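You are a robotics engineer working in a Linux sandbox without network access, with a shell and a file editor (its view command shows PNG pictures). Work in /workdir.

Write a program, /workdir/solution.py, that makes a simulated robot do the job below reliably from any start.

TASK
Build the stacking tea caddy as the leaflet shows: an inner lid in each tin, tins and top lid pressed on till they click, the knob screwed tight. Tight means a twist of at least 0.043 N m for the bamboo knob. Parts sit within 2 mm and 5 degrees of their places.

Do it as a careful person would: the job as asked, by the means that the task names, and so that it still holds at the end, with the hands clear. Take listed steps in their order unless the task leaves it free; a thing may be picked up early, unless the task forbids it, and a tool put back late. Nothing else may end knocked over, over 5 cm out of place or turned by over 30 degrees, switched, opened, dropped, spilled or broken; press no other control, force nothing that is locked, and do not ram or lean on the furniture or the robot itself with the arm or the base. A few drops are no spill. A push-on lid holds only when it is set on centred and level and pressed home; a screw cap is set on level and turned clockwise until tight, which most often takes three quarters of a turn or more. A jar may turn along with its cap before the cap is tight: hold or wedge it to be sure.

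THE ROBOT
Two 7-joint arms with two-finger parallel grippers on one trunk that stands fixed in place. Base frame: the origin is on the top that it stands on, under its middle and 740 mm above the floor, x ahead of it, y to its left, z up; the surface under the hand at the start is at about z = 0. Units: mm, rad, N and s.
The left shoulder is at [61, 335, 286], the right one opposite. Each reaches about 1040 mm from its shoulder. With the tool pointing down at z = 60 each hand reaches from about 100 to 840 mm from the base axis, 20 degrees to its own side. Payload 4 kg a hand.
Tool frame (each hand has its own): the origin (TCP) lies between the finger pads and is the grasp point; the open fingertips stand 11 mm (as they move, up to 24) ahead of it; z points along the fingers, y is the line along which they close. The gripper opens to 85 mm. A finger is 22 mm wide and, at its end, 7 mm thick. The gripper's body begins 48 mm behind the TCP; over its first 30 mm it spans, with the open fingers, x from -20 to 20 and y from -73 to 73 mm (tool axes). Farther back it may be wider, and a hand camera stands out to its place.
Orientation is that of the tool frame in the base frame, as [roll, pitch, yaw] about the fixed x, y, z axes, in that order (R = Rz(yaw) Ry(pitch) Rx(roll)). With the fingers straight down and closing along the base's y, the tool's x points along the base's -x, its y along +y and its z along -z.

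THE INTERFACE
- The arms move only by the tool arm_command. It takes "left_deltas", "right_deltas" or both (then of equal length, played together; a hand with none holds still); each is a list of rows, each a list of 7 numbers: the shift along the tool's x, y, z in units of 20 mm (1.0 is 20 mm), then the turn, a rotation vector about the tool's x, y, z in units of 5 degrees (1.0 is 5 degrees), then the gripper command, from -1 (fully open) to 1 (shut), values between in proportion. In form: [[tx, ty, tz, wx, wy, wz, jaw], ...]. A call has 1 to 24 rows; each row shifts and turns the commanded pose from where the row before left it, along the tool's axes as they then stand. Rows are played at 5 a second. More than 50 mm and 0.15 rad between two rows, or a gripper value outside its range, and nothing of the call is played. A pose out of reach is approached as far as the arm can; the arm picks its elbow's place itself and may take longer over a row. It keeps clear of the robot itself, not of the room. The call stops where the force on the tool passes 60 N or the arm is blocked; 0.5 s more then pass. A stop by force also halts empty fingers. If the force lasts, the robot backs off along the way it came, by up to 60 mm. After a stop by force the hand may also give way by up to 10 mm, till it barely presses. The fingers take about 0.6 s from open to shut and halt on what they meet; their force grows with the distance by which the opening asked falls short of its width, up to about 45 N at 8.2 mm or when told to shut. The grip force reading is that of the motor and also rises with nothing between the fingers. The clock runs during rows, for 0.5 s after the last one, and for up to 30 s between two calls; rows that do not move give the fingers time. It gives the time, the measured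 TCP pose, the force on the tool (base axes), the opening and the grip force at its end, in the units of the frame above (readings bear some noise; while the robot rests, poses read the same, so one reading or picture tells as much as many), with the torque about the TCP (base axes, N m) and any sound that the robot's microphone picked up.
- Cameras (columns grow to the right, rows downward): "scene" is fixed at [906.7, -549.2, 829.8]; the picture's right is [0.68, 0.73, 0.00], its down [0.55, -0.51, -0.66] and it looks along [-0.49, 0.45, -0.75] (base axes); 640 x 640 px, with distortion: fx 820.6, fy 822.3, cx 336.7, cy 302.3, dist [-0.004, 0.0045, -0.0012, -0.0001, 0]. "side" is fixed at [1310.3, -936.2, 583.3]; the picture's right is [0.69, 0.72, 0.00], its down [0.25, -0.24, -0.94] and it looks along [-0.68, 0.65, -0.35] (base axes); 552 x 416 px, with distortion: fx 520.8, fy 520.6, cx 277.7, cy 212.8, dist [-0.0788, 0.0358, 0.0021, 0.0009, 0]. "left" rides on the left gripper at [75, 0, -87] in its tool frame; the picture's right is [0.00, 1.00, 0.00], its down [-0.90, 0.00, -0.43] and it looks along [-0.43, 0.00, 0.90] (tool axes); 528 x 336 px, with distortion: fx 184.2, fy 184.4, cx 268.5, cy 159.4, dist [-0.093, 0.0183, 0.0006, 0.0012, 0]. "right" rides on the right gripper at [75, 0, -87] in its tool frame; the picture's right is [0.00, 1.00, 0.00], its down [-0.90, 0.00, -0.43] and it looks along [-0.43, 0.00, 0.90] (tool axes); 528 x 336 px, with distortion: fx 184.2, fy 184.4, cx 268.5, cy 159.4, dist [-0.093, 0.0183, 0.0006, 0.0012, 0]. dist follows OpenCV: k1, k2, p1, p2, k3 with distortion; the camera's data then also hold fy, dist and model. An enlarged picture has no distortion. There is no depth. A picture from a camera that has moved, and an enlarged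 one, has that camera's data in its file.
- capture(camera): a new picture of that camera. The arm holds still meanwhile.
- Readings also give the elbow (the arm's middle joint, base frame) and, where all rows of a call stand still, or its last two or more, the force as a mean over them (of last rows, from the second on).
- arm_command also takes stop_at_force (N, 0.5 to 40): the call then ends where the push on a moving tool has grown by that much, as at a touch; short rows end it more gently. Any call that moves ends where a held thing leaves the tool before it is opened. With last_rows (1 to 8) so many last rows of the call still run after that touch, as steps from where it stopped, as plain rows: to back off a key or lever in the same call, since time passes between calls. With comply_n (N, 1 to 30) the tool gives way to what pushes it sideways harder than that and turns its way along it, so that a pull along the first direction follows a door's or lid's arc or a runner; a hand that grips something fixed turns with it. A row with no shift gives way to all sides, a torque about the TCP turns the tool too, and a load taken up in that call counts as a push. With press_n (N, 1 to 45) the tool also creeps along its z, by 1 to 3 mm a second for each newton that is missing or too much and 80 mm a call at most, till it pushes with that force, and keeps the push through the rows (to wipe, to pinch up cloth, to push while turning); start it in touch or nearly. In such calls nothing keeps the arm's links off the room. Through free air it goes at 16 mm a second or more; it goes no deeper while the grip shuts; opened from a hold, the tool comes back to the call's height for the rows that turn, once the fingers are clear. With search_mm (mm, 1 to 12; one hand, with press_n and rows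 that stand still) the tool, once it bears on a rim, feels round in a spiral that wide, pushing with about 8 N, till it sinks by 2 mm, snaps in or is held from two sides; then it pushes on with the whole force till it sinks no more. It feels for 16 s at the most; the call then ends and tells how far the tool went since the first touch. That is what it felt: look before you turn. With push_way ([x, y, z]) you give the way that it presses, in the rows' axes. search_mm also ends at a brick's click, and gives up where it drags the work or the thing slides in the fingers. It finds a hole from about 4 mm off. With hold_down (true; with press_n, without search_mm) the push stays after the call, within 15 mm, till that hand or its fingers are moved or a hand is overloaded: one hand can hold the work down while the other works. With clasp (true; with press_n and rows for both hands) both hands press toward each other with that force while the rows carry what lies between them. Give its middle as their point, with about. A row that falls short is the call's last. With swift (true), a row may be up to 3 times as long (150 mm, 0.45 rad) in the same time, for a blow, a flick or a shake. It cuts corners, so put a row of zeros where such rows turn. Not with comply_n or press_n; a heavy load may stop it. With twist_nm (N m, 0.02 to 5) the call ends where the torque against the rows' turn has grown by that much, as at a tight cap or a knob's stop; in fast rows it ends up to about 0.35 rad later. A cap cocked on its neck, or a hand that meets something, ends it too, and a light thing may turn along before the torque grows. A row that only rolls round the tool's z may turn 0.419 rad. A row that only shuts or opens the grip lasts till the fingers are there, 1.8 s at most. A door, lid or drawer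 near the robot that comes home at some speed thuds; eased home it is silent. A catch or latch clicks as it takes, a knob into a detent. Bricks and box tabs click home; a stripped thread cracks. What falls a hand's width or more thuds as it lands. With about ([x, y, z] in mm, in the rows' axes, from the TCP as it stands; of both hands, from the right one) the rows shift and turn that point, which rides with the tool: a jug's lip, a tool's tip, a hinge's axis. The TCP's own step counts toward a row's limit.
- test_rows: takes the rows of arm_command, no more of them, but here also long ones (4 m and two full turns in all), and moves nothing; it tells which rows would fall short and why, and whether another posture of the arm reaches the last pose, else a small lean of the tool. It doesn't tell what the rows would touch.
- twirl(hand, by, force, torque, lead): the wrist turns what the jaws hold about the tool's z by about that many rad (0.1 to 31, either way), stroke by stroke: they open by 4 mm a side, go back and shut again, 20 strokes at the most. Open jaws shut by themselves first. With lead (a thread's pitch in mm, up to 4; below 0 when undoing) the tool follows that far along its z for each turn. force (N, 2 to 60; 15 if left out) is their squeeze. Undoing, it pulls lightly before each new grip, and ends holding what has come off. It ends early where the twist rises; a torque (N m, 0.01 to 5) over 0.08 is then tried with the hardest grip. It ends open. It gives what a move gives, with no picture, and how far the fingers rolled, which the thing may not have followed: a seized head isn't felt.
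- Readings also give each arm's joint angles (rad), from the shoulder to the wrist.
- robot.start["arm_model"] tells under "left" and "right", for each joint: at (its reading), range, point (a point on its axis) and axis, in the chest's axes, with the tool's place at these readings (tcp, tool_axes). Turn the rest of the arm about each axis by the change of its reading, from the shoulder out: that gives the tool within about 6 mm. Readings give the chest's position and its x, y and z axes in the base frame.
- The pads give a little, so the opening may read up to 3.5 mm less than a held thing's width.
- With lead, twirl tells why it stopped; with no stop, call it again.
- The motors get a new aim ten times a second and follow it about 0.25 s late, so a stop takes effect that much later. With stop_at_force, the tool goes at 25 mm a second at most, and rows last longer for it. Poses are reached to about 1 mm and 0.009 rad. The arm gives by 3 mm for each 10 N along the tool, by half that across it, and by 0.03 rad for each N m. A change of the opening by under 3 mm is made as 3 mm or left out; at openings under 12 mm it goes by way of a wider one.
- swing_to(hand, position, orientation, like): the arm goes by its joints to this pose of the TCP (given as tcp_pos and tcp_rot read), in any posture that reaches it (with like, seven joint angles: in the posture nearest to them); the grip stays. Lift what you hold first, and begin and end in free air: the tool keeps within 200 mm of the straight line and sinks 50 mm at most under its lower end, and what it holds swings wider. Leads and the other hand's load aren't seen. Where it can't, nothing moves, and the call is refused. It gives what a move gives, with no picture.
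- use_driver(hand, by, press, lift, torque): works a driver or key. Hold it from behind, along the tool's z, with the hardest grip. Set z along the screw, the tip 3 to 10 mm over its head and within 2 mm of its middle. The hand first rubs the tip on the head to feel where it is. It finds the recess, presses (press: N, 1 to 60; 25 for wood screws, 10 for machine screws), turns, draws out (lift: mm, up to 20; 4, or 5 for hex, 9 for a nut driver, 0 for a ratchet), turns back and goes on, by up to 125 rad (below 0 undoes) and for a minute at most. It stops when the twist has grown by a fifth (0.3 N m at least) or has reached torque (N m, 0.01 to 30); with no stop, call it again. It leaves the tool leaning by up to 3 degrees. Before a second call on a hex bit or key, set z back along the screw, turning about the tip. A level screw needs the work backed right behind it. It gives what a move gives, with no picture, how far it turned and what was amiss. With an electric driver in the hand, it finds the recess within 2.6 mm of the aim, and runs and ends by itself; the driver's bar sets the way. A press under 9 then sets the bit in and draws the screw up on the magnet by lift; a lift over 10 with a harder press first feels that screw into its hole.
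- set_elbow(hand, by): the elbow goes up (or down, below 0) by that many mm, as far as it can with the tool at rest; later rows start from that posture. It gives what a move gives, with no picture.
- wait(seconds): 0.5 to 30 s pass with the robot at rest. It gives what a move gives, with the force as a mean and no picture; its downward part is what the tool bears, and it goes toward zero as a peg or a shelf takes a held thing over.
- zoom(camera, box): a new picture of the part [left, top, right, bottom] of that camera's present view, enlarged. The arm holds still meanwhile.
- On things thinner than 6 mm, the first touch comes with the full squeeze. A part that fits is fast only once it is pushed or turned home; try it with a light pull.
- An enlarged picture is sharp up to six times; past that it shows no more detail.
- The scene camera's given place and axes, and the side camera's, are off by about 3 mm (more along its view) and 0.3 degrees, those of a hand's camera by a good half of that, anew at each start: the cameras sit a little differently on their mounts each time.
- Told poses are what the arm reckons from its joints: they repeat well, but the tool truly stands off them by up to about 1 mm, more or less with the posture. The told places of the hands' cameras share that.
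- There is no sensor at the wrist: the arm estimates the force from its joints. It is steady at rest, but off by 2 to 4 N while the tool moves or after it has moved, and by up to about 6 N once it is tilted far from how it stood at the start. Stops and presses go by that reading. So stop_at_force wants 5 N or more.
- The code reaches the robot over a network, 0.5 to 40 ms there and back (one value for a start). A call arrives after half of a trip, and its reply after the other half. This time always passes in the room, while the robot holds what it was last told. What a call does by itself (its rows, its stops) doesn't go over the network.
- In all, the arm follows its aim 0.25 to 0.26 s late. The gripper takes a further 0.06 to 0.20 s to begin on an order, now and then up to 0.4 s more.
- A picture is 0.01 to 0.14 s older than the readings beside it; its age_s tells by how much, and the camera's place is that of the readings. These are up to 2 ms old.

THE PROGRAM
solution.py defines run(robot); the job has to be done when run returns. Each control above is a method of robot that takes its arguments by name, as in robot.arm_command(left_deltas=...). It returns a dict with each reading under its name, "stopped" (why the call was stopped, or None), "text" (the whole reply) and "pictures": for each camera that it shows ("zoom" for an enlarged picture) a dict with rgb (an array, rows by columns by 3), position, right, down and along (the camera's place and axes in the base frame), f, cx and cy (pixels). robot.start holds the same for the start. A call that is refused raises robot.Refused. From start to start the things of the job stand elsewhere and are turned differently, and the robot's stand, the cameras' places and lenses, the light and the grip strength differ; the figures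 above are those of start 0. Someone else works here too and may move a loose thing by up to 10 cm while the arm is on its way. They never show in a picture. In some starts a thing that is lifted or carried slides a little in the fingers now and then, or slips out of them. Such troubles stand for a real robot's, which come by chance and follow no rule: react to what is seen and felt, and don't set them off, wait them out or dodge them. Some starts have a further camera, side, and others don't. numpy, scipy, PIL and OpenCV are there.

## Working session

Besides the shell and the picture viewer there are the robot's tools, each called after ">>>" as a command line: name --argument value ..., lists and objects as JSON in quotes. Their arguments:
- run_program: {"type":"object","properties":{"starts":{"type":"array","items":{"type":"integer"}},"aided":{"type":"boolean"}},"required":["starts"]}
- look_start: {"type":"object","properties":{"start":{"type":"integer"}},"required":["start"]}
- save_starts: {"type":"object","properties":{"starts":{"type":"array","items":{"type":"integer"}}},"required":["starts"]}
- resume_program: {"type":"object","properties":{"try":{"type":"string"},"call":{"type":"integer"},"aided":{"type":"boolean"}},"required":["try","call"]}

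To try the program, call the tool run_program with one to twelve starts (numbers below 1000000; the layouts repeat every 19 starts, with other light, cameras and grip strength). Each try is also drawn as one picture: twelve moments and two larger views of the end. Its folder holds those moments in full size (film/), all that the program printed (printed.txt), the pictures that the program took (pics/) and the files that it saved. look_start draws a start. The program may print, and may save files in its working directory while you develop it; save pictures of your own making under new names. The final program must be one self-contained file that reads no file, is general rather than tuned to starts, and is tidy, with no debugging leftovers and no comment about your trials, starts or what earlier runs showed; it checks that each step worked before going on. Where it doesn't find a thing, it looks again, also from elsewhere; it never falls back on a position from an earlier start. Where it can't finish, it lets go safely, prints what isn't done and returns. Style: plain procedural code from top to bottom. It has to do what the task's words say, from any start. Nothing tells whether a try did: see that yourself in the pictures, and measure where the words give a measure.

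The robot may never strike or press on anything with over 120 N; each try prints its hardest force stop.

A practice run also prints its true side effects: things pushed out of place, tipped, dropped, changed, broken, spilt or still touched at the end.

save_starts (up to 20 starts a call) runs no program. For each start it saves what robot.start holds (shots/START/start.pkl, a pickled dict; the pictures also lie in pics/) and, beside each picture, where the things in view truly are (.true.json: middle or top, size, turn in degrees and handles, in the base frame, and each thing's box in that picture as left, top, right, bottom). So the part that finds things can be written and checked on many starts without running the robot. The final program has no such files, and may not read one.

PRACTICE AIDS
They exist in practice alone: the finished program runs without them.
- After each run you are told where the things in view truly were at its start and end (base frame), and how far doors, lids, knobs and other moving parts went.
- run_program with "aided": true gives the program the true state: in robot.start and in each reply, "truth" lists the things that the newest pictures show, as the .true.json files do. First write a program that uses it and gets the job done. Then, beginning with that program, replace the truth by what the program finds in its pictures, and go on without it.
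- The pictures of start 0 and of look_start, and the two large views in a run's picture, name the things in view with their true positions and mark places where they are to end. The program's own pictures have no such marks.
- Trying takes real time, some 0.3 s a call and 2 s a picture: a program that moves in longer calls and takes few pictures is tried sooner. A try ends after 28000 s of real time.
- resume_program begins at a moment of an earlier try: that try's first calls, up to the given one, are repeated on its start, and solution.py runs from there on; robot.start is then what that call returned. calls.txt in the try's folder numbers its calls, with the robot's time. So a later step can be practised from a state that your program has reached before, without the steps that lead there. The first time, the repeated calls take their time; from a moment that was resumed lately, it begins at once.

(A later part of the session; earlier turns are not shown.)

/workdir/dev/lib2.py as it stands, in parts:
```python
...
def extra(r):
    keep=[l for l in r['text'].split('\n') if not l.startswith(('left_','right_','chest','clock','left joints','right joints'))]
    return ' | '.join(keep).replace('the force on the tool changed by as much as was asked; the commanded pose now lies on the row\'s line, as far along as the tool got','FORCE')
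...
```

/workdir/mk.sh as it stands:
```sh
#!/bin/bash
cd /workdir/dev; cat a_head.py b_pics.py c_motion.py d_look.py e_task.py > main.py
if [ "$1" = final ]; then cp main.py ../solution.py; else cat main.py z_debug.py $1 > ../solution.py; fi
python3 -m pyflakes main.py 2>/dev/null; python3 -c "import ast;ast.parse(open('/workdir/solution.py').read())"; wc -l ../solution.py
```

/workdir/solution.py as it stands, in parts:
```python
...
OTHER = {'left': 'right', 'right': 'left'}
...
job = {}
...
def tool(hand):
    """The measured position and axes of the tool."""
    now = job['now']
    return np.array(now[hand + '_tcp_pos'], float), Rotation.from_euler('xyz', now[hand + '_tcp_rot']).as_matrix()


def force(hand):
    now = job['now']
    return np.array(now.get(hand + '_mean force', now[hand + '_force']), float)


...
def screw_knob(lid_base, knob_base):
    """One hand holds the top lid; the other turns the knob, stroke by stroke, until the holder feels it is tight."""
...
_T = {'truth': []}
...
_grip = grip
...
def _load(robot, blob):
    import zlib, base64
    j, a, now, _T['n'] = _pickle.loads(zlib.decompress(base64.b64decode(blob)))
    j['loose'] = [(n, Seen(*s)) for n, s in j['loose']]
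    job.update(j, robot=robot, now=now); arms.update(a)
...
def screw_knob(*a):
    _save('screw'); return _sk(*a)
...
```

>>> run_program --starts '[2,4,9,14]' --aided true

```text
start 2: the program ran to its end; ended at 928 s after 553 calls; force stops 0; side effects: none; picture: runs/031_start2/film.png
truly, at the start (base frame, mm): inner lid middle [365.0, 65.0, 8.0], turned -144.0 degrees; inner lid middle [329.0, -224.0, 8.0], turned 108.0 degrees; inner lid middle [470.0, 74.0, 8.0], turned 57.0 degrees; green stacking tin middle [757.0, 72.0, 29.0], turned 71.0 degrees; red stacking tin middle [353.0, -24.0, 29.0], turned 4.0 degrees; blue stacking tin middle [221.0, 16.0, 29.0], turned 16.0 degrees; top lid middle [462.0, -163.0, 17.0], turned 98.0 degrees; bamboo knob middle [593.0, 1.0, 13.0], turned -67.0 degrees; leaflet middle [555.0, 270.0, 133.0], turned 2.0 degrees; bamboo caddy foot middle [470.0, -50.0, 19.0], turned 0.0 degrees
truly, at the end (base frame, mm): inner lid middle [470.0, -50.0, 81.0], turned -117.0 degrees; inner lid middle [471.0, -49.0, 177.0], turned -159.0 degrees; inner lid middle [471.0, -49.0, 129.0], turned 68.0 degrees; green stacking tin middle [471.0, -50.0, 51.0], turned -39.0 degrees; red stacking tin middle [471.0, -50.0, 99.0], turned 11.0 degrees; blue stacking tin middle [471.0, -50.0, 147.0], turned 36.0 degrees; top lid middle [471.0, -50.0, 183.0], turned 122.0 degrees; bamboo knob middle [471.0, -50.0, 202.0], turned -78.0 degrees
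lt 0
[233 377]   stack left blue tin m 0.53 [469.1 -49.4  -0.6] tilt 0.4 err [ 0.1  0.6 -1.1] tilt 0
[235 381]   see inner lid m 0.69 [ 401.4 -135.8    8.2] tilt 0.0 err [0.4 0.2 0.2] tilt 0
[235 381] GRASP inner lid left [ 401.4 -135.8   30. ] turn -75 tilt 0
[240 392]   held inner lid m 0.50 moved [ 0.1 -0.2  1.4] pitch 0.2 w 12.7 err [-0.1  0.8 -1.6] tilt 0
[244 397]   feel False [-0.1  0.1 -0.3] F [ 1.1 -0.8  3.6]
[247 400]   stack left inner lid m 0.62 [469.3 -49.   -1.4] tilt 0.3 err [ 0.3  1.  -1.2] tilt 0
[252 407]   see top lid m 0.52 [ 462.9 -161.2   16.5] tilt 0.0 err [ 0.9  1.8 -0.5] tilt 0
[255 415]   stack left inner lid m 0.63 [469.4 -48.9  -1.4] tilt 0.1 err [ 0.4  1.1 -1.2] tilt 0
[257 418]   see top lid m 0.56 [ 462.8 -162.    16.5] tilt 0.0 err [ 0.8  1.  -0.5] tilt 0
[257 418] GRASP top lid left [ 462.8 -162.    22. ] turn -15 tilt 0
[262 429]   held top lid m 0.59 moved [-0.8 -1.1  0.9] pitch -0.0 w 56.4 err [ 0.5  1.2 -0.4] tilt 0
[266 434]   feel False [-0.4 -0.2  3.8] F [1.4 0.1 6.8]
[269 438]   stack left top lid m 0.59 [468.9 -49.4  -2. ] tilt 0.3 err [-0.1  0.6 -1.5] tilt 0
[273 444]   feel True [ 0.1 -0.4  5.7] F [ 2.1 -2.7  2.9]
[279 450]   !! heard: snap
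[280 452]   press True steps 6 clicks 4 z 212.8 w 24.5
[283 455]   stack left top lid m 0.57 [468.7 -49.1  -0.9] tilt 0.1 err [-0.3  0.9 -1.4] tilt 0
[288 461]   see knob m 0.64 [594.9   3.5  12.5] tilt 0.0 err [ 1.9  2.5 -0.5] tilt 0
[291 469]   stack left top lid m 0.56 [468.6 -49.3  -1. ] tilt 0.3 err [-0.3  0.8 -1.5] tilt 0
[293 472]   see knob m 0.49 [593.9   1.1  12.5] tilt 0.0 err [ 0.9  0.1 -0.5] tilt 0
[293 472] GRASP knob left [593.9   1.1  28.5] turn 0 tilt 0
[298 483]   held knob m 0.45 moved [-0.7 -0.6  0.8] pitch -0.7 w 27.6 err [0.8 0.5 0. ] tilt 0
[302 488]   feel False [ 0.8 -0.3  4.4] F [ 1.5 -1.2  8.5]
[305 491]   stack left knob m 0.56 [470.  -49.8   0.4] tilt 0.5 err [1.  0.1 0.4] tilt 0
[310 503]   stack right knob m 0.62 [470.1 -50.2  -0.3] tilt 0.2 err [ 1.1 -0.2 -0.3] tilt 0
[316 519]   stack left knob m 0.59 [471.  -49.2   0.4] tilt 0.4 err [ 1.  -0.2  0.4] tilt 0
[545 914]   stack right knob m 0.65 [471.6 -49.9  -1.9] tilt 0.3 err [ 0.6  0.1 -0.4] tilt 0
[549 920]   feel True [0.3 0.6 4.4] F [-0.6  1.1  2.2]
[550 921]   press True steps 0 clicks 4 z 238.3 w 13.6
The caddy is built.
[553 928] END twists 54 1 0 -1 3 -2 4 -1 2 3 -1 2 -2 -1 0 1 0 0 7 0 2 2 0 -1 -4 -6 0 1 5 -2 3 -6 3 1 0 3 4 -1 -11 -10 3 -2 5 4 3 5 1 -5 -6 2 -4 -9 6 10 31 clicks 4 cpu 30

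start 4: the program ran to its end; ended at 761 s after 467 calls; force stops 0; side effects: none; picture: runs/031_start4/film.png
truly, at the start (base frame, mm): inner lid middle [565.0, 109.0, 8.0], turned -107.0 degrees; inner lid middle [666.0, 147.0, 8.0], turned 151.0 degrees; inner lid middle [248.0, -19.0, 8.0], turned -34.0 degrees; green stacking tin middle [214.0, -140.0, 29.0], turned -14.0 degrees; red stacking tin middle [505.0, -74.0, 29.0], turned 110.0 degrees; blue stacking tin middle [645.0, -60.0, 29.0], turned 32.0 degrees; top lid middle [281.0, 106.0, 17.0], turned -2.0 degrees; bamboo knob middle [357.0, -66.0, 13.0], turned 21.0 degrees; leaflet middle [511.0, -269.0, 133.0], turned 171.0 degrees; bamboo caddy foot middle [430.0, 50.0, 19.0], turned -180.0 degrees
truly, at the end (base frame, mm): inner lid middle [431.0, 49.0, 129.0], turned -116.0 degrees; inner lid middle [431.0, 49.0, 81.0], turned 138.0 degrees; inner lid middle [431.0, 49.0, 177.0], turned -46.0 degrees; green stacking tin middle [431.0, 49.0, 51.0], turned 21.0 degrees; red stacking tin middle [431.0, 49.0, 99.0], turned 116.0 degrees; blue stacking tin middle [431.0, 49.0, 147.0], turned 54.0 degrees; top lid middle [431.0, 49.0, 183.0], turned -17.0 degrees; bamboo knob middle [431.0, 49.0, 202.0], turned 56.0 degrees
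-0.2 -0.6  4.4] F [0.5 0.7 2.2]
[146 241]   stack right blue tin m 0.53 [431.1  49.8  -0.7] tilt 0.6 err [ 0.2  0.8 -0.2] tilt 0
[150 247]   feel True [0.1 0.4 5.5] F [ 0.6 -0.1  1.5]
[155 253]   !! heard: snap
[156 254]   !! stopped in row 5 (right hand): the held thing left the tool; the commanded pose is now the measured one
[156 254]   press True steps 5 clicks 3 z 197.3 w 43.6
[159 257]   stack right blue tin m 0.55 [431.1  49.7  -0.3] tilt 0.6 err [ 0.2 -0.3 -0.8] tilt 0
[161 260]   see inner lid m 0.65 [248.5 -18.3   8.2] tilt 0.0 err [0.5 0.7 0.2] tilt 0
[161 260] GRASP inner lid right [248.5 -18.3  30. ] turn 0 tilt 0
[166 270]   held inner lid m 0.61 moved [-1.1 -0.1  1. ] pitch 0.3 w 12.9 err [-0.9  0.2 -0.6] tilt 0
[170 275]   feel False [ 0.1  0.3 -0.5] F [1.  0.5 1.1]
[173 278]   stack right inner lid m 0.62 [431.5  50.1  -0.3] tilt 0.4 err [-0.5  0.1 -0.1] tilt 0
[175 281]   see top lid m 0.56 [280.6 106.2  16.5] tilt 0.0 err [-0.4  0.2 -0.5] tilt 0
[175 281] GRASP top lid right [280.6 106.2  22. ] turn 0 tilt 0
[180 292]   held top lid m 0.58 moved [-0.7 -0.2  0.7] pitch -0.2 w 56.8 err [-0.8 -0.5 -0.9] tilt 0
[184 297]   feel True [-0.2  0.4  4. ] F [-0.2 -0.6  0.8]
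[187 300]   stack right top lid m 0.63 [430.8  49.2  -1.5] tilt 0.5 err [-0.1  0.2 -1. ] tilt 0
[191 306]   feel True [0.6 0.3 5.8] F [-0.1 -0.3  1.6]
[197 313]   !! heard: snap
[198 314]   press True steps 6 clicks 4 z 213.1 w 23.8
[201 317]   stack right top lid m 0.58 [430.9  49.2  -1. ] tilt 0.3 err [-0.1  0.2 -1.5] tilt 0
[203 320]   see knob m 0.46 [357.2 -65.5  12.5] tilt 0.0 err [ 0.2  0.5 -0.5] tilt 0
[203 320] GRASP knob right [357.2 -65.5  28.5] turn -30 tilt 0
[208 331]   held knob m 0.49 moved [-0.6 -0.   0.2] pitch -0.5 w 27.7 err [0.1 0.8 0.1] tilt 0
[212 336]   feel True [-0.1  0.2  4.8] F [0.9 0.  2.4]
[215 339]   stack right knob m 0.57 [431.2  49.1   0.1] tilt 0.8 err [0.3 0.2 0.1] tilt 0
[220 351]   stack left knob m 0.58 [430.4  49.8   0.5] tilt 0.6 err [-0.6  0.7  0.5] tilt 0
[226 366]   stack right knob m 0.60 [431.   49.2   0.3] tilt 0.8 err [0.1 0.3 0.3] tilt 0
[459 748]   stack left knob m 0.66 [430.5  50.2  -1.5] tilt 0.0 err [-0.5  1.2 -0. ] tilt 0
[463 753]   feel True [0.4 0.  4.7] F [-0.1  0.3  1.6]
[464 754]   press True steps 0 clicks 4 z 239.5 w 13.5
The caddy is built.
[467 761] END twists 55 -4 -1 -2 0 -3 -1 -3 -1 -1 2 -6 1 6 1 0 2 2 3 0 2 0 -2 1 3 2 -2 3 1 -1 -3 -4 -2 3 0 1 -2 0 -2 -2 -1 3 1 -4 0 2 2 -1 0 -1 -4 1 -1 -1 21 36 clicks 4 cpu 19

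start 9: the program ran to its end; ended at 732 s after 466 calls; force stops 0; side effects: none; picture: runs/031_start9/film.png
truly, at the start (base frame, mm): inner lid middle [389.0, -81.0, 8.0], turned -154.0 degrees; inner lid middle [275.0, -40.0, 8.0], turned 28.0 degrees; inner lid middle [425.0, 25.0, 8.0], turned -122.0 degrees; green stacking tin middle [871.0, -44.0, 29.0], turned 22.0 degrees; red stacking tin middle [511.0, -226.0, 29.0], turned -163.0 degrees; blue stacking tin middle [327.0, -315.0, 29.0], turned 24.0 degrees; top lid middle [712.0, -58.0, 17.0], turned 22.0 degrees; bamboo knob middle [743.0, 27.0, 13.0], turned -40.0 degrees; leaflet middle [547.0, 241.0, 133.0], turned 0.0 degrees; bamboo caddy foot middle [520.0, -100.0, 19.0], turned 0.0 degrees
truly, at the end (base frame, mm): inner lid middle [521.0, -100.0, 129.0], turned -164.0 degrees; inner lid middle [521.0, -99.0, 177.0], turned 2.0 degrees; inner lid middle [521.0, -100.0, 81.0], turned -139.0 degrees; green stacking tin middle [521.0, -99.0, 51.0], turned 29.0 degrees; red stacking tin middle [521.0, -99.0, 99.0], turned -179.0 degrees; blue stacking tin middle [521.0, -99.0, 147.0], turned 48.0 degrees; top lid middle [521.0, -99.0, 183.0], turned 26.0 degrees; bamboo knob middle [521.0, -99.0, 202.0], turned -59.0 degrees
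lt 0
[140 216]   feel True [ 0.1 -0.1  5. ] F [ 1.1 -1.1  2.1]
[149 227]   !! heard: snap
[150 229]   press True steps 9 clicks 3 z 196.7 w 40.5
[151 230]   !! stopped in row 3 (right hand): the held thing left the tool; the commanded pose is now the measured one
[153 231]   stack right blue tin m 0.61 [518.2 -99.6  -0.4] tilt 0.3 err [-0.7 -0.6 -0.9] tilt 0
[155 235]   see inner lid m 0.66 [274.6 -39.9   8.2] tilt 0.0 err [-0.4  0.1  0.2] tilt 0
[155 235] GRASP inner lid right [274.6 -39.9  30. ] turn 0 tilt 0
[160 244]   held inner lid m 0.51 moved [-0.7 -0.3  0.7] pitch 0.0 w 12.9 err [-1.1  0.  -0.4] tilt 0
[164 249]   feel False [0.2 0.1 0. ] F [1.1 1.  1.5]
[167 251]   stack right inner lid m 0.59 [518.5 -99.8   0.2] tilt 2.7 err [-0.3  0.2  0.4] tilt 0
[169 255]   see top lid m 0.54 [711.4 -58.   16.5] tilt 0.0 err [-0.6 -0.  -0.5] tilt 0
[169 255] GRASP top lid right [709.8 -58.7  23.5] turn -0 tilt 10
[174 266]   held top lid m 0.57 moved [-0.7 -0.3  1. ] pitch -0.5 w 56.8 err [-0.8 -0.3 -0.8] tilt 0
[178 271]   feel False [0.4 0.4 3.5] F [-0.4 -1.1  7. ]
[181 274]   stack right top lid m 0.55 [ 518.6 -100.    -1.8] tilt 0.6 err [-1.5 -1.  -1.3] tilt 0
[185 280]   feel True [0.6 0.3 5.2] F [ 0.4 -0.7  3.2]
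[191 286]   !! heard: snap
[192 288]   press True steps 6 clicks 4 z 212.7 w 23.9
[195 290]   stack right top lid m 0.53 [ 518.3 -100.1   -0.7] tilt 0.4 err [-0.8 -0.1 -1.2] tilt 0
[200 303]   stack left top lid m 0.61 [ 517.7 -100.3   -0.9] tilt 0.3 err [-1.3 -0.3 -1.4] tilt 0
[202 307]   see knob m 0.53 [741.8  25.6  12.5] tilt 0.0 err [-1.2 -1.4 -0.5] tilt 0
[202 307] GRASP knob left [739.9  26.5  28.3] turn 0 tilt 10
[207 316]   held knob m 0.52 moved [-0.2  0.7  0.8] pitch -0.1 w 26.9 err [-2.  -0.7 -0.3] tilt 0
[211 321]   feel False [ 0.7 -0.2  4.4] F [-1.8  1.4  7.9]
[214 324]   stack left knob m 0.56 [ 519.1 -100.4    0.7] tilt 0.6 err [-0.8 -1.4  0.7] tilt 0
[219 336]   stack right knob m 0.60 [519.7 -99.4  -0.4] tilt 0.6 err [-0.2 -0.4 -0.4] tilt 0
[225 352]   stack left knob m 0.55 [519.8 -99.8   1.1] tilt 0.2 err [-1.2 -0.8  1.1] tilt 0
[458 719]   stack right knob m 0.64 [520.6 -99.7  -1.6] tilt 0.4 err [-0.4 -0.8 -0.1] tilt 0
[462 725]   feel True [0.5 0.  4.1] F [-0.1 -0.7  2.1]
[463 726]   press True steps 0 clicks 4 z 238.5 w 14.0
The caddy is built.
[466 732] END twists 55 -7 -5 -6 -2 3 -1 -11 -3 2 8 -5 0 -1 2 7 -17 -1 6 -5 9 -3 2 -8 4 5 2 -3 -1 6 7 13 1 6 -5 1 -4 -2 5 -6 -2 6 -4 1 0 5 -3 -2 6 3 0 -3 6 4 31 30 clicks 4 cpu 17

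start 14: the program crashed; ended at 402 s after 259 calls; force stops 0; side effects: caddy blue is still touched; caddy lid is still touched; caddy knob is still touched; picture: runs/031_start14/film.png
truly, at the start (base frame, mm): inner lid middle [258.0, -115.0, 8.0], turned -28.0 degrees; inner lid middle [101.0, -95.0, 8.0], turned -61.0 degrees; inner lid middle [561.0, -160.0, 8.0], turned 36.0 degrees; green stacking tin middle [455.0, -173.0, 29.0], turned -73.0 degrees; red stacking tin middle [377.0, 117.0, 29.0], turned 158.0 degrees; blue stacking tin middle [240.0, 6.0, 29.0], turned -44.0 degrees; top lid middle [631.0, -53.0, 17.0], turned -8.0 degrees; bamboo knob middle [591.0, 4.0, 14.0], turned 139.0 degrees; bamboo caddy foot middle [420.0, -50.0, 19.0], turned 0.0 degrees; leaflet middle [697.0, 235.0, 20.0], turned 11.0 degrees
truly, at the end (base frame, mm): inner lid middle [418.0, -48.0, 133.0], turned -38.0 degrees; inner lid middle [417.0, -49.0, 181.0], turned -150.0 degrees; inner lid middle [418.0, -49.0, 85.0], turned 54.0 degrees; green stacking tin middle [419.0, -49.0, 54.0], turned 2.0 degrees; red stacking tin middle [418.0, -49.0, 103.0], turned 141.0 degrees; blue stacking tin middle [418.0, -49.0, 151.0], turned -69.0 degrees; top lid middle [417.0, -49.0, 187.0], turned -21.0 degrees; bamboo knob middle [417.0, -49.0, 212.0], turned -111.0 degrees; bamboo caddy foot middle [420.0, -49.0, 22.0], turned 0.0 degrees
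 0
[202 308]   held top lid m 0.62 moved [-0.   0.   1.3] pitch 0.1 w 56.8 err [-1.   0.4 -1. ] tilt 0
[206 313]   feel True [ 0.5 -0.4  3.9] F [ 0.4 -0.8  2.8]
[209 316]   stack left top lid m 0.60 [418.1 -50.1  -1.4] tilt 0.5 err [-1.   0.9 -0.9] tilt 0
[213 322]   feel True [ 0.3 -0.7  5.9] F [ 0.6 -0.2  2.5]
[219 328]   !! heard: snap
[220 330]   press True steps 6 clicks 4 z 213.1 w 23.5
[223 333]   stack left top lid m 0.59 [417.8 -49.7  -0.8] tilt 0.6 err [-1.3  1.4 -1.3] tilt 0
[225 337]   see knob m 0.49 [590.4   5.   14. ] tilt 90.0 err [-0.6  1.   0. ] tilt 90
[225 337] GRASP knob left [585.7  -0.3  27.8] turn -99 tilt -15
[231 351]   held knob m 0.62 moved [-0.2 -0.  -0.3] pitch 0.0 w 27.2 err [-0.5  0.4 -0.2] tilt 0
[235 357]   feel True [ 0.8 -0.1  4.7] F [-0.2 -1.5 -1.3]
[238 362]   stack left knob m 0.57 [418.3 -49.3  -0.2] tilt 0.5 err [-0.7  0.6 -0.2] tilt 0
[243 374]   stack right knob m 0.62 [418.4 -49.8  -0.8] tilt 0.5 err [-0.6  0.2 -0.8] tilt 0
[250 390]   stack left knob m 0.60 [417.  -48.5  -0.2] tilt 0.7 err [-1.   0.5 -0.2] tilt 0
[258 401]   !! left hand out of reach, approached as far as the arm can: row 4 (row 4: joint 6, 7 at its end (1 is at the shoulder); short by 1.0 mm and 0.052 rad)
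Stopped: a pose was out of reach. Not done: screw the knob tight, check that all joints are shut.
[259 402]   !! left hand out of reach, approached as far as the arm can: row 1 (row 1: joint 6, 7 at its end (1 is at the shoulder); short by 9.0 mm and 0.0 rad)
[259 402] END twists 0 clicks 4 cpu 14
Traceback (most recent call last):
  File "solution.py", line 1017, in run
    try: _run(robot)
         ~~~~^^^^^^^
  File "solution.py", line 940, in run
    park(hand)
    ~~~~^^^^^^
  File "solution.py", line 427, in park
    travel(hand, gate, outward(hand, gate), 0)
    ~~~~~~^^^^^^^^^^^^^^^^^^^^^^^^^^^^^^^^^^^^
  File "solution.py", line 417, in travel
    follow(hand, poses + [(position, heading, tilt)])
    ~~~~~~^^^^^^^^^^^^^^^^^^^^^^^^^^^^^^^^^^^^^^^^^^^
  File "solution.py", line 374, in follow
    touched = play(hand, rows + [grip_row(hand)] * (0 if options else 2), **options)
  File "solution.py", line 345, in play
    raise Trouble(reply['stopped'] or 'a pose was out of reach')
<run_path>.Trouble: a pose was out of reach
```

```bash
cd /workdir; cat runs/031_start2/printed.txt | sed -n 17,100p | cut -c1-170
```

```text
[46 98] GRASP green tin left [756.3  72.4  41.9] turn -0 tilt 10
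[51 108]   held green tin m 0.55 moved [ 0.7 -1.   0.4] pitch -0.5 w 56.7 err [ 0.6 -0.4 -0.1] tilt 0
[55 114]   feel True [ 0.4 -0.4  4.3] F [ 1.1 -2.5  1.6]
[58 116]   stack left green tin m 0.57 [469.8 -49.5   0.6] tilt 21.0 err [-4.   3.9  2. ] tilt 0
the green tin leans; setting it on again
[63 128]   held green tin m 0.52 moved [ 0.5 -0.6  2.2] pitch 0.2 w 56.7 err [-0.3  0.7 -0. ] tilt 0
[67 134]   feel False [ 0.5 -0.3  4. ] F [1.2 0.6 8.7]
[70 137]   stack left green tin m 0.57 [471.4 -49.6   0.9] tilt 20.8 err [-3.3  3.8  2.3] tilt 0
the green tin leans; setting it on again
[75 149]   held green tin m 0.53 moved [-1.3 -0.5  2.8] pitch 0.3 w 56.7 err [ 0.3  0.1 -0.2] tilt 0
[79 155]   feel True [ 1.1 -0.5 10.7] F [ 1.  -2.9  0.1]
[83 160]   feel True [-0.  -0.1  6.3] F [ 0.  -1.2  2.3]
[86 162]   stack left green tin m 0.56 [470.6 -48.4   0.2] tilt 21.4 err [-4.1  4.2  1.7] tilt 0
the green tin leans; setting it on again
[91 175]   held green tin m 0.49 moved [-1.4 -0.8 -0. ] pitch 1.1 w 57.4 err [ 1.   0.2 -0.2] tilt 1
[95 180]   feel True [ 0.8 -1.  11.1] F [ 1.  -0.8  1. ]
[99 185]   feel True [ 0.6 -1.   6.3] F [ 0.3 -1.8  2.7]
[102 188]   stack left green tin m 0.57 [469.6 -48.5  -1.6] tilt 0.3 err [ 0.6  0.5 -1.1] tilt 0
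[106 194]   feel True [ 0.7 -0.6  5.3] F [-0.4 -1.4  4.9]
[116 205]   !! heard: snap
[117 207]   !! stopped in row 7 (left hand): the held thing left the tool; the commanded pose is now the measured one
[117 207]   press True steps 10 clicks 1 z 100.9 w 43.7
[120 210]   stack left green tin m 0.55 [468.9 -48.6   1.2] tilt 21.3 err [-3.7  4.   1.6] tilt 0
[122 213]   stack left green tin m 0.60 [469.  -49.   -0.7] tilt 0.3 err [-0.1  0.  -1.2] tilt 0
[124 217]   see inner lid m 0.64 [366.2  65.6   8.2] tilt 0.0 err [1.2 0.6 0.2] tilt 0
[124 217] GRASP inner lid left [366.2  65.6  30. ] turn -30 tilt 0
[129 226]   held inner lid m 0.51 moved [ 0.1 -0.5  1.2] pitch 0.3 w 12.4 err [ 0.2  0.4 -1.2] tilt 0
[133 230]   feel False [-0.1 -0.7 -1. ] F [ 1.6 -1.8  1.7]
[136 233]   stack left inner lid m 0.66 [468.8 -49.3  -1.2] tilt 0.6 err [-0.2  0.6 -1. ] tilt 0
[138 236]   see red tin m 0.60 [354.2 -23.4  28.5] tilt 0.0 err [ 1.2  0.6 -0.5] tilt 0
[138 236] GRASP red tin left [354.2 -23.4  42. ] turn 0 tilt 0
[143 245]   held red tin m 0.56 moved [-0.5 -0.8  0.5] pitch 0.0 w 56.4 err [ 0.1  0.5 -0.5] tilt 0
[147 250]   feel False [ 0.7 -0.1  3.9] F [ 1.3 -1.2  8.2]
[150 253]   stack left red tin m 0.57 [469.1 -49.6  -1.5] tilt 0.4 err [ 0.1  0.5 -1. ] tilt 0
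[154 259]   feel True [ 0.8 -0.4  5.3] F [ 1.4 -2.4  3.7]
[163 270]   !! heard: snap
[164 272]   !! stopped in row 7 (left hand): the held thing left the tool; the commanded pose is now the measured one
[164 272]   press True steps 9 clicks 2 z 148.8 w 43.7
[167 275]   stack left red tin m 0.60 [469.2 -49.4  -0.9] tilt 0.3 err [ 0.2  0.6 -1.4] tilt 0
[169 278]   see inner lid m 0.66 [471.   74.1   8.2] tilt 0.0 err [1.  0.1 0.2] tilt 0
[169 278] GRASP inner lid left [471.   74.1  30. ] turn -15 tilt 0
[174 286]   held inner lid m 0.48 moved [-0.6 -0.5  1.4] pitch 0.3 w 12.4 err [-0.1  0.5 -1.7] tilt 0
[178 291]   feel False [ 0.3 -0.5  3.1] F [ 0.3 -1.5  7.9]
[181 294]   stack left inner lid m 0.64 [468.9 -49.5  -1. ] tilt 0.6 err [-0.   0.5 -0.8] tilt 0
[183 298]   see blue tin m 0.63 [221.2  17.   28.5] tilt 0.0 err [ 0.2  1.  -0.5] tilt 0
[183 298] GRASP blue tin left [221.2  17.   42. ] turn 0 tilt 0
[188 308]   held blue tin m 0.54 moved [ 0.1 -0.5  0. ] pitch -0.1 w 56.1 err [ 0.5  0.2 -0. ] tilt 0
[192 314]   feel False [ 0.5 -0.6  4.1] F [0.3 0.7 8.7]
[195 317]   stack left blue tin m 0.57 [469.3 -49.7  -1.2] tilt 0.3 err [ 0.3  0.3 -0.7] tilt 0
[199 322]   feel True [ 0.3 -0.7  5.2] F [0.1 0.4 4.7]
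[204 328]   !! heard: snap
[205 330]   press True steps 5 clicks 3 z 197.1 w 42.8
[208 332]   stack left blue tin m 0.61 [468.8 -49.4  -0.5] tilt 0.3 err [-0.1  0.5 -1. ] tilt 0
[213 339]   see inner lid m 0.66 [ 329.8 -223.5    8.2] tilt 0.0 err [0.8 0.5 0.2] tilt 0
[216 348]   stack left blue tin m 0.61 [469.  -49.4  -0.3] tilt 0.4 err [ 0.1  0.6 -0.8] tilt 0
[218 351]   see inner lid m 0.76 [ 329.4 -224.     8.2] tilt 0.0 err [ 0.4 -0.   0.2] tilt 0
[218 351] GRASP inner lid left [ 329.4 -224.    30. ] turn 0 tilt 0
[222 360]   !! heard: thud
[222 360]   !! stopped in row 12 (left hand): the held thing left the tool; the commanded pose is now the measured one
stopped in row 12 (left hand): the held thing left the tool; the commanded pose is now the measured one; trying again
[229 368]   see inner lid m 0.00 [ 34.9 247.5   8.2] tilt 0.0 err [-366.1  383.5    0.2] tilt 0
[230 368]   see inner lid m 0.47 [ 402.  -134.8    8.2] tilt 0.0 err [1.  1.2 0.2] tilt 0
[233 377]   stack left blue tin m 0.53 [469.1 -49.4  -0.6] tilt 0.4 err [ 0.1  0.6 -1.1] tilt 0
[235 381]   see inner lid m 0.69 [ 401.4 -135.8    8.2] tilt 0.0 err [0.4 0.2 0.2] tilt 0
[235 381] GRASP inner lid left [ 401.4 -135.8   30. ] turn -75 tilt 0
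[240 392]   held inner lid m 0.50 moved [ 0.1 -0.2  1.4] pitch 0.2 w 12.7 err [-0.1  0.8 -1.6] tilt 0
[244 397]   feel False [-0.1  0.1 -0.3] F [ 1.1 -0.8  3.6]
[247 400]   stack left inner lid m 0.62 [469.3 -49.   -1.4] tilt 0.3 err [ 0.3  1.  -1.2] tilt 0
[252 407]   see top lid m 0.52 [ 462.9 -161.2   16.5] tilt 0.0 err [ 0.9  1.8 -0.5] tilt 0
[255 415]   stack left inner lid m 0.63 [469.4 -48.9  -1.4] tilt 0.1 err [ 0.4  1.1 -1.2] tilt 0
[257 418]   see top lid m 0.56 [ 462.8 -162.    16.5] tilt 0.0 err [ 0.8  1.  -0.5] tilt 0
[257 418] GRASP top lid left [ 462.8 -162.    22. ] turn -15 tilt 0
[262 429]   held top lid m 0.59 moved [-0.8 -1.1  0.9] pitch -0.0 w 56.4 err [ 0.5  1.2 -0.4] tilt 0
[266 434]   feel False [-0.4 -0.2  3.8] F [1.4 0.1 6.8]
[269 438]   stack left top lid m 0.59 [468.9 -49.4  -2. ] tilt 0.3 err [-0.1  0.6 -1.5] tilt 0
[273 444]   feel True [ 0.1 -0.4  5.7] F [ 2.1 -2.7  2.9]
[279 450]   !! heard: snap
[280 452]   press True steps 6 clicks 4 z 212.8 w 24.5
[283 455]   stack left top lid m 0.57 [468.7 -49.1  -0.9] tilt 0.1 err [-0.3  0.9 -1.4] tilt 0
[288 461]   see knob m 0.64 [594.9   3.5  12.5] tilt 0.0 err [ 1.9  2.5 -0.5] tilt 0
[291 469]   stack left top lid m 0.56 [468.6 -49.3  -1. ] tilt 0.3 err [-0.3  0.8 -1.5] tilt 0
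[293 472]   see knob m 0.49 [593.9   1.1  12.5] tilt 0.0 err [ 0.9  0.1 -0.5] tilt 0
[293 472] GRASP knob left [593.9   1.1  28.5] turn 0 tilt 0
[298 483]   held knob m 0.45 moved [-0.7 -0.6  0.8] pitch -0.7 w 27.6 err [0.8 0.5 0. ] tilt 0
```

View /workdir/runs/031_start14/film.png

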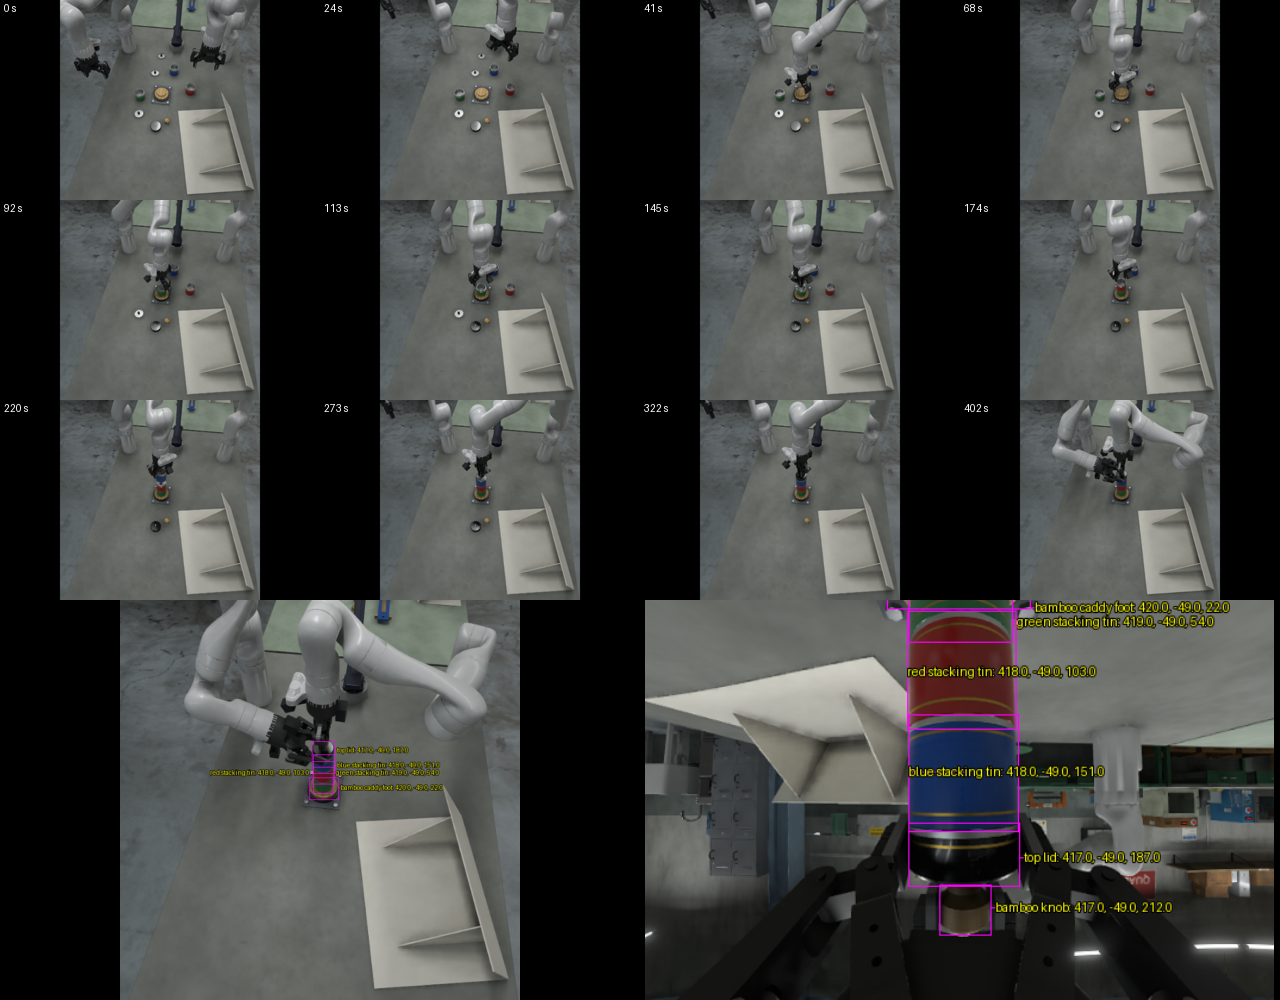

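```bash
cd /workdir; sed -n 1,17p runs/031_start2/printed.txt | cut -c1-170; ls runs/031_start9/ runs/031_start14 | grep bin | tr '\n' ' '; cat > res.sh <<'E'
#!/bin/bash
# res.sh statefile extra.py : solution.py that resumes from a saved state
cd /workdir; ./mk.sh $2 >/dev/null
echo "_BLOB='$(base64 -w0 $1)'" >> solution.py
E
chmod +x res.sh; cat > dev/x2.py <<'E'

def grip(hand, opening):
    def st(): return [job['now'][h+'_wrist_torque'][2] for h in (OTHER[hand],hand)]+list(force(OTHER[hand]))
    if opening in (37,23.5): _T.setdefault('L',[]).append(st())
    _grip(hand, opening)
    if opening in (37,23.5): _T['L'].append(st())
    if opening==37:
        L=np.array(_T['L']); _T['L']=[]
        print('hold',*['%5.2f'%x for x in L[:,0]],' turn',*['%5.2f'%x for x in L[:,1]],' F',L[1,2:],L[2,2:],L[3,2:],tool(OTHER[hand])[0])
def run(robot):
    _load(robot,_BLOB)
    screw_knob(166,189)
E
./res.sh runs/031_start9/state_*screw.bin x2.py
```

```text
[8 18]   see red tin m 0.38 [354.3 -25.7  28.5] tilt 0.0 err [ 1.3 -1.7 -0.5] tilt 0
[9 18]   see blue tin m 0.47 [222.4  14.2  28.5] tilt 0.0 err [ 1.4 -1.8 -0.5] tilt 0
[10 18]   see inner lid m 0.63 [365.7  62.1   8.2] tilt 0.0 err [ 0.7 -2.9  0.2] tilt 0
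[11 18]   see inner lid m 0.63 [470.   70.4   8.2] tilt 0.0 err [-0.  -3.6  0.2] tilt 0
[14 18]   see foot m 0.59 [471.3 -48.3  15.5] tilt 0.0 
[19 37]   stack left foot m 0.51 [470.4 -51.3   0. ] tilt 0.7 err [ 0.4 -1.2 -3.5] tilt 0
[22 44]   stack left foot m 0.50 [471.  -48.3  -0.8] tilt 1.0 err [ 0.9  1.6 -4.3] tilt 0
[24 48]   stack left foot m 0.49 [472.3 -49.9  -0.7] tilt 0.7 err [ 2.2  0.1 -4.2] tilt 0
[24 48] CAL left [470.6 -49.7   0. ] [-1.3  0.8 -0.5]
[31 65]   stack right foot m 0.48 [472.5 -49.6  -3.1] tilt 1.1 err [ 2.4  0.5 -6.6] tilt 0
[34 72]   stack right foot m 0.50 [469.5 -49.8  -2.8] tilt 1.0 err [-0.4  0.1 -6.3] tilt 0
[36 76]   stack right foot m 0.49 [470.7 -48.5  -2.9] tilt 1.0 err [ 0.6  1.4 -6.4] tilt 0
[36 76] CAL right [471.  -49.9   0. ] [-0.7  1.3 -2.9]
[41 83]   see green tin m 0.64 [758.9  75.7  28.5] tilt 0.0 err [ 1.9  3.7 -0.5] tilt 0
[44 94]   stack left foot m 0.48 [470.8 -49.7  -0.1] tilt 0.7 err [ 0.7  0.3 -3.6] tilt 0
[46 98]   see green tin m 0.61 [757.3  72.1  28.5] tilt 0.0 err [ 0.3  0.1 -0.5] tilt 0
[46 98] GRASP green tin left [756.3  72.4  41.9] turn -0 tilt 10
state_124_inner_lid121.bin state_138_blue_tin118.bin state_164_inner_lid169.bin state_195_top_lid166.bin state_223_knob189.bin state_238_screw.bin state_37_green_tin22.bin state_83_inner_lid73.bin state_97_red_tin70.bin state_108_inner_lid121.bin state_122_blue_tin118.bin state_153_inner_lid169.bin state_167_top_lid166.bin state_195_knob189.bin state_214_screw.bin state_37_green_tin22.bin state_65_inner_lid73.bin state_79_red_tin70.bin 
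```

>>> resume_program --try "runs/031_start9" --call 214 --aided true

```text
start 9: the program ran to its end; ended at 716 s after 244 calls; force stops 0; side effects: none; picture: runs/032_start9/film.png
truly, at the start (base frame, mm): inner lid middle [389.0, -81.0, 8.0], turned -154.0 degrees; inner lid middle [275.0, -40.0, 8.0], turned 28.0 degrees; inner lid middle [425.0, 25.0, 8.0], turned -122.0 degrees; green stacking tin middle [871.0, -44.0, 29.0], turned 22.0 degrees; red stacking tin middle [511.0, -226.0, 29.0], turned -163.0 degrees; blue stacking tin middle [327.0, -315.0, 29.0], turned 24.0 degrees; top lid middle [712.0, -58.0, 17.0], turned 22.0 degrees; bamboo knob middle [743.0, 27.0, 13.0], turned -40.0 degrees; leaflet middle [547.0, 241.0, 133.0], turned 0.0 degrees; bamboo caddy foot middle [520.0, -100.0, 19.0], turned 0.0 degrees
truly, at the end (base frame, mm): inner lid middle [520.0, -100.0, 129.0], turned -165.0 degrees; inner lid middle [520.0, -99.0, 177.0], turned 2.0 degrees; inner lid middle [520.0, -99.0, 81.0], turned -139.0 degrees; green stacking tin middle [521.0, -99.0, 51.0], turned 29.0 degrees; red stacking tin middle [521.0, -99.0, 99.0], turned -179.0 degrees; blue stacking tin middle [521.0, -99.0, 147.0], turned 48.0 degrees; top lid middle [521.0, -99.0, 183.0], turned 26.0 degrees; bamboo knob middle [521.0, -99.0, 202.0], turned -59.0 degrees; bamboo caddy foot middle [521.0, -99.0, 19.0], turned 0.0 degrees; leaflet middle [547.0, 241.0, 133.0], turned 0.0 degrees
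0.6] [ 519.3 -104.6  178.6]
hold  0.05  0.02  0.02  0.02  turn  0.06  0.06  0.05  0.08  F [ 0.2 -0.   0.5] [0.1 0.  0.2] [ 0.3 -0.1  0.3] [ 519.3 -104.6  178.6]
hold  0.02  0.03  0.02  0.02  turn  0.11  0.07  0.07 -0.01  F [0.  0.  0.3] [-0.3  0.1  0.2] [-0.1  0.1  0.3] [ 519.2 -104.6  178.6]
hold  0.02 -0.02 -0.01 -0.01  turn  0.03 -0.01  0.22  0.18  F [-0.2 -0.1  0.3] [-0.4 -0.9  0.1] [-0.1 -0.4  0.1] [ 519.5 -104.6  178.7]
hold -0.02  0.03  0.01  0.03  turn  0.04  0.00 -0.04  0.04  F [ 0.1 -0.1  0.3] [0.2 0.  0.2] [0.5 0.  0.1] [ 519.5 -104.6  178.7]
hold  0.01  0.05  0.03  0.01  turn  0.28  0.27  0.15  0.16  F [ 0.7 -0.   0.3] [-0.1  0.4  0.6] [0.2 0.4 0.5] [ 519.5 -104.6  178.7]
hold  0.01  0.01  0.01  0.01  turn -0.05 -0.05  0.03  0.13  F [0.1 0.1 0.6] [-0.2  0.1  0.4] [0.1 0.1 0.4] [ 519.5 -104.6  178.7]
hold  0.01  0.08  0.08  0.08  turn  0.05  0.08  0.02  0.04  F [0.4 0.2 0.4] [0.4 0.3 0.3] [0.6 0.3 0.3] [ 519.5 -104.6  178.7]
hold  0.08  0.12  0.11  0.10  turn  0.20  0.19  0.04  0.17  F [0.8 0.3 0.5] [0.7 0.3 0.4] [0.9 0.2 0.5] [ 519.5 -104.6  178.7]
hold  0.12  0.12  0.11  0.09  turn  0.24  0.23  0.05  0.08  F [0.9 0.4 0.5] [0.6 0.6 0.5] [0.8 0.6 0.5] [ 519.5 -104.6  178.7]
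hold  0.09  0.07  0.07  0.06  turn -0.06  0.00  0.06  0.11  F [0.5 0.3 0.9] [0.1 0.3 0.9] [0.5 0.3 0.9] [ 519.5 -104.6  178.7]
hold  0.05  0.04  0.03  0.03  turn  0.00  0.06  0.11  0.06  F [0.4 0.2 1.1] [-0.1  0.2  0.9] [0.2 0.1 0.8] [ 519.5 -104.6  178.7]
hold  0.03  0.03  0.09  0.10  turn  0.02 -0.01  0.05  0.04  F [ 0.3 -0.3  0.6] [ 0.5 -0.6  0.5] [ 0.8 -0.7  0.5] [ 519.5 -104.6  178.7]
hold  0.07  0.06  0.04  0.07  turn  0.12  0.12 -0.02  0.10  F [ 0.7 -0.9  0.6] [ 0.2 -0.9  0.5] [ 0.5 -0.8  0.5] [ 519.5 -104.6  178.7]
hold  0.04  0.11  0.09  0.08  turn -0.07 -0.06  0.09  0.09  F [ 0.3 -0.6  0.8] [ 0.5 -0.6  0.6] [ 0.7 -0.6  0.6] [ 519.5 -104.6  178.7]
hold  0.09  0.12  0.11  0.11  turn  0.03  0.00  0.08  0.16  F [ 0.7 -0.7  0.8] [ 0.2 -0.4  0.7] [ 0.6 -0.5  0.8] [ 519.5 -104.6  178.7]
hold  0.08  0.07  0.03  0.02  turn  0.04  0.04  0.14  0.17  F [ 0.6 -0.5  1. ] [-0.3 -0.2  0.5] [ 0.1 -0.3  0.6] [ 519.5 -104.6  178.7]
hold  0.03 -0.01 -0.31  0.02  turn  0.00  0.02  0.47  0.03  F [-0.2 -0.   0.8] [-1.   0.1  0.5] [0.1 0.4 0.5] [ 519.6 -104.5  178.7]
hold  0.02  0.04 -0.20  0.07  turn  0.11  0.07  0.39 -0.06  F [0.6 0.7 0.5] [-0.2  0.4  0.2] [ 0.5  0.3 -0.2] [ 519.7 -104.8  178.7]
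[458 716]   stack right knob m 0.66 [520.  -99.7  -1.8] tilt 0.3 err [-0.9 -0.7 -0.3] tilt 0
```

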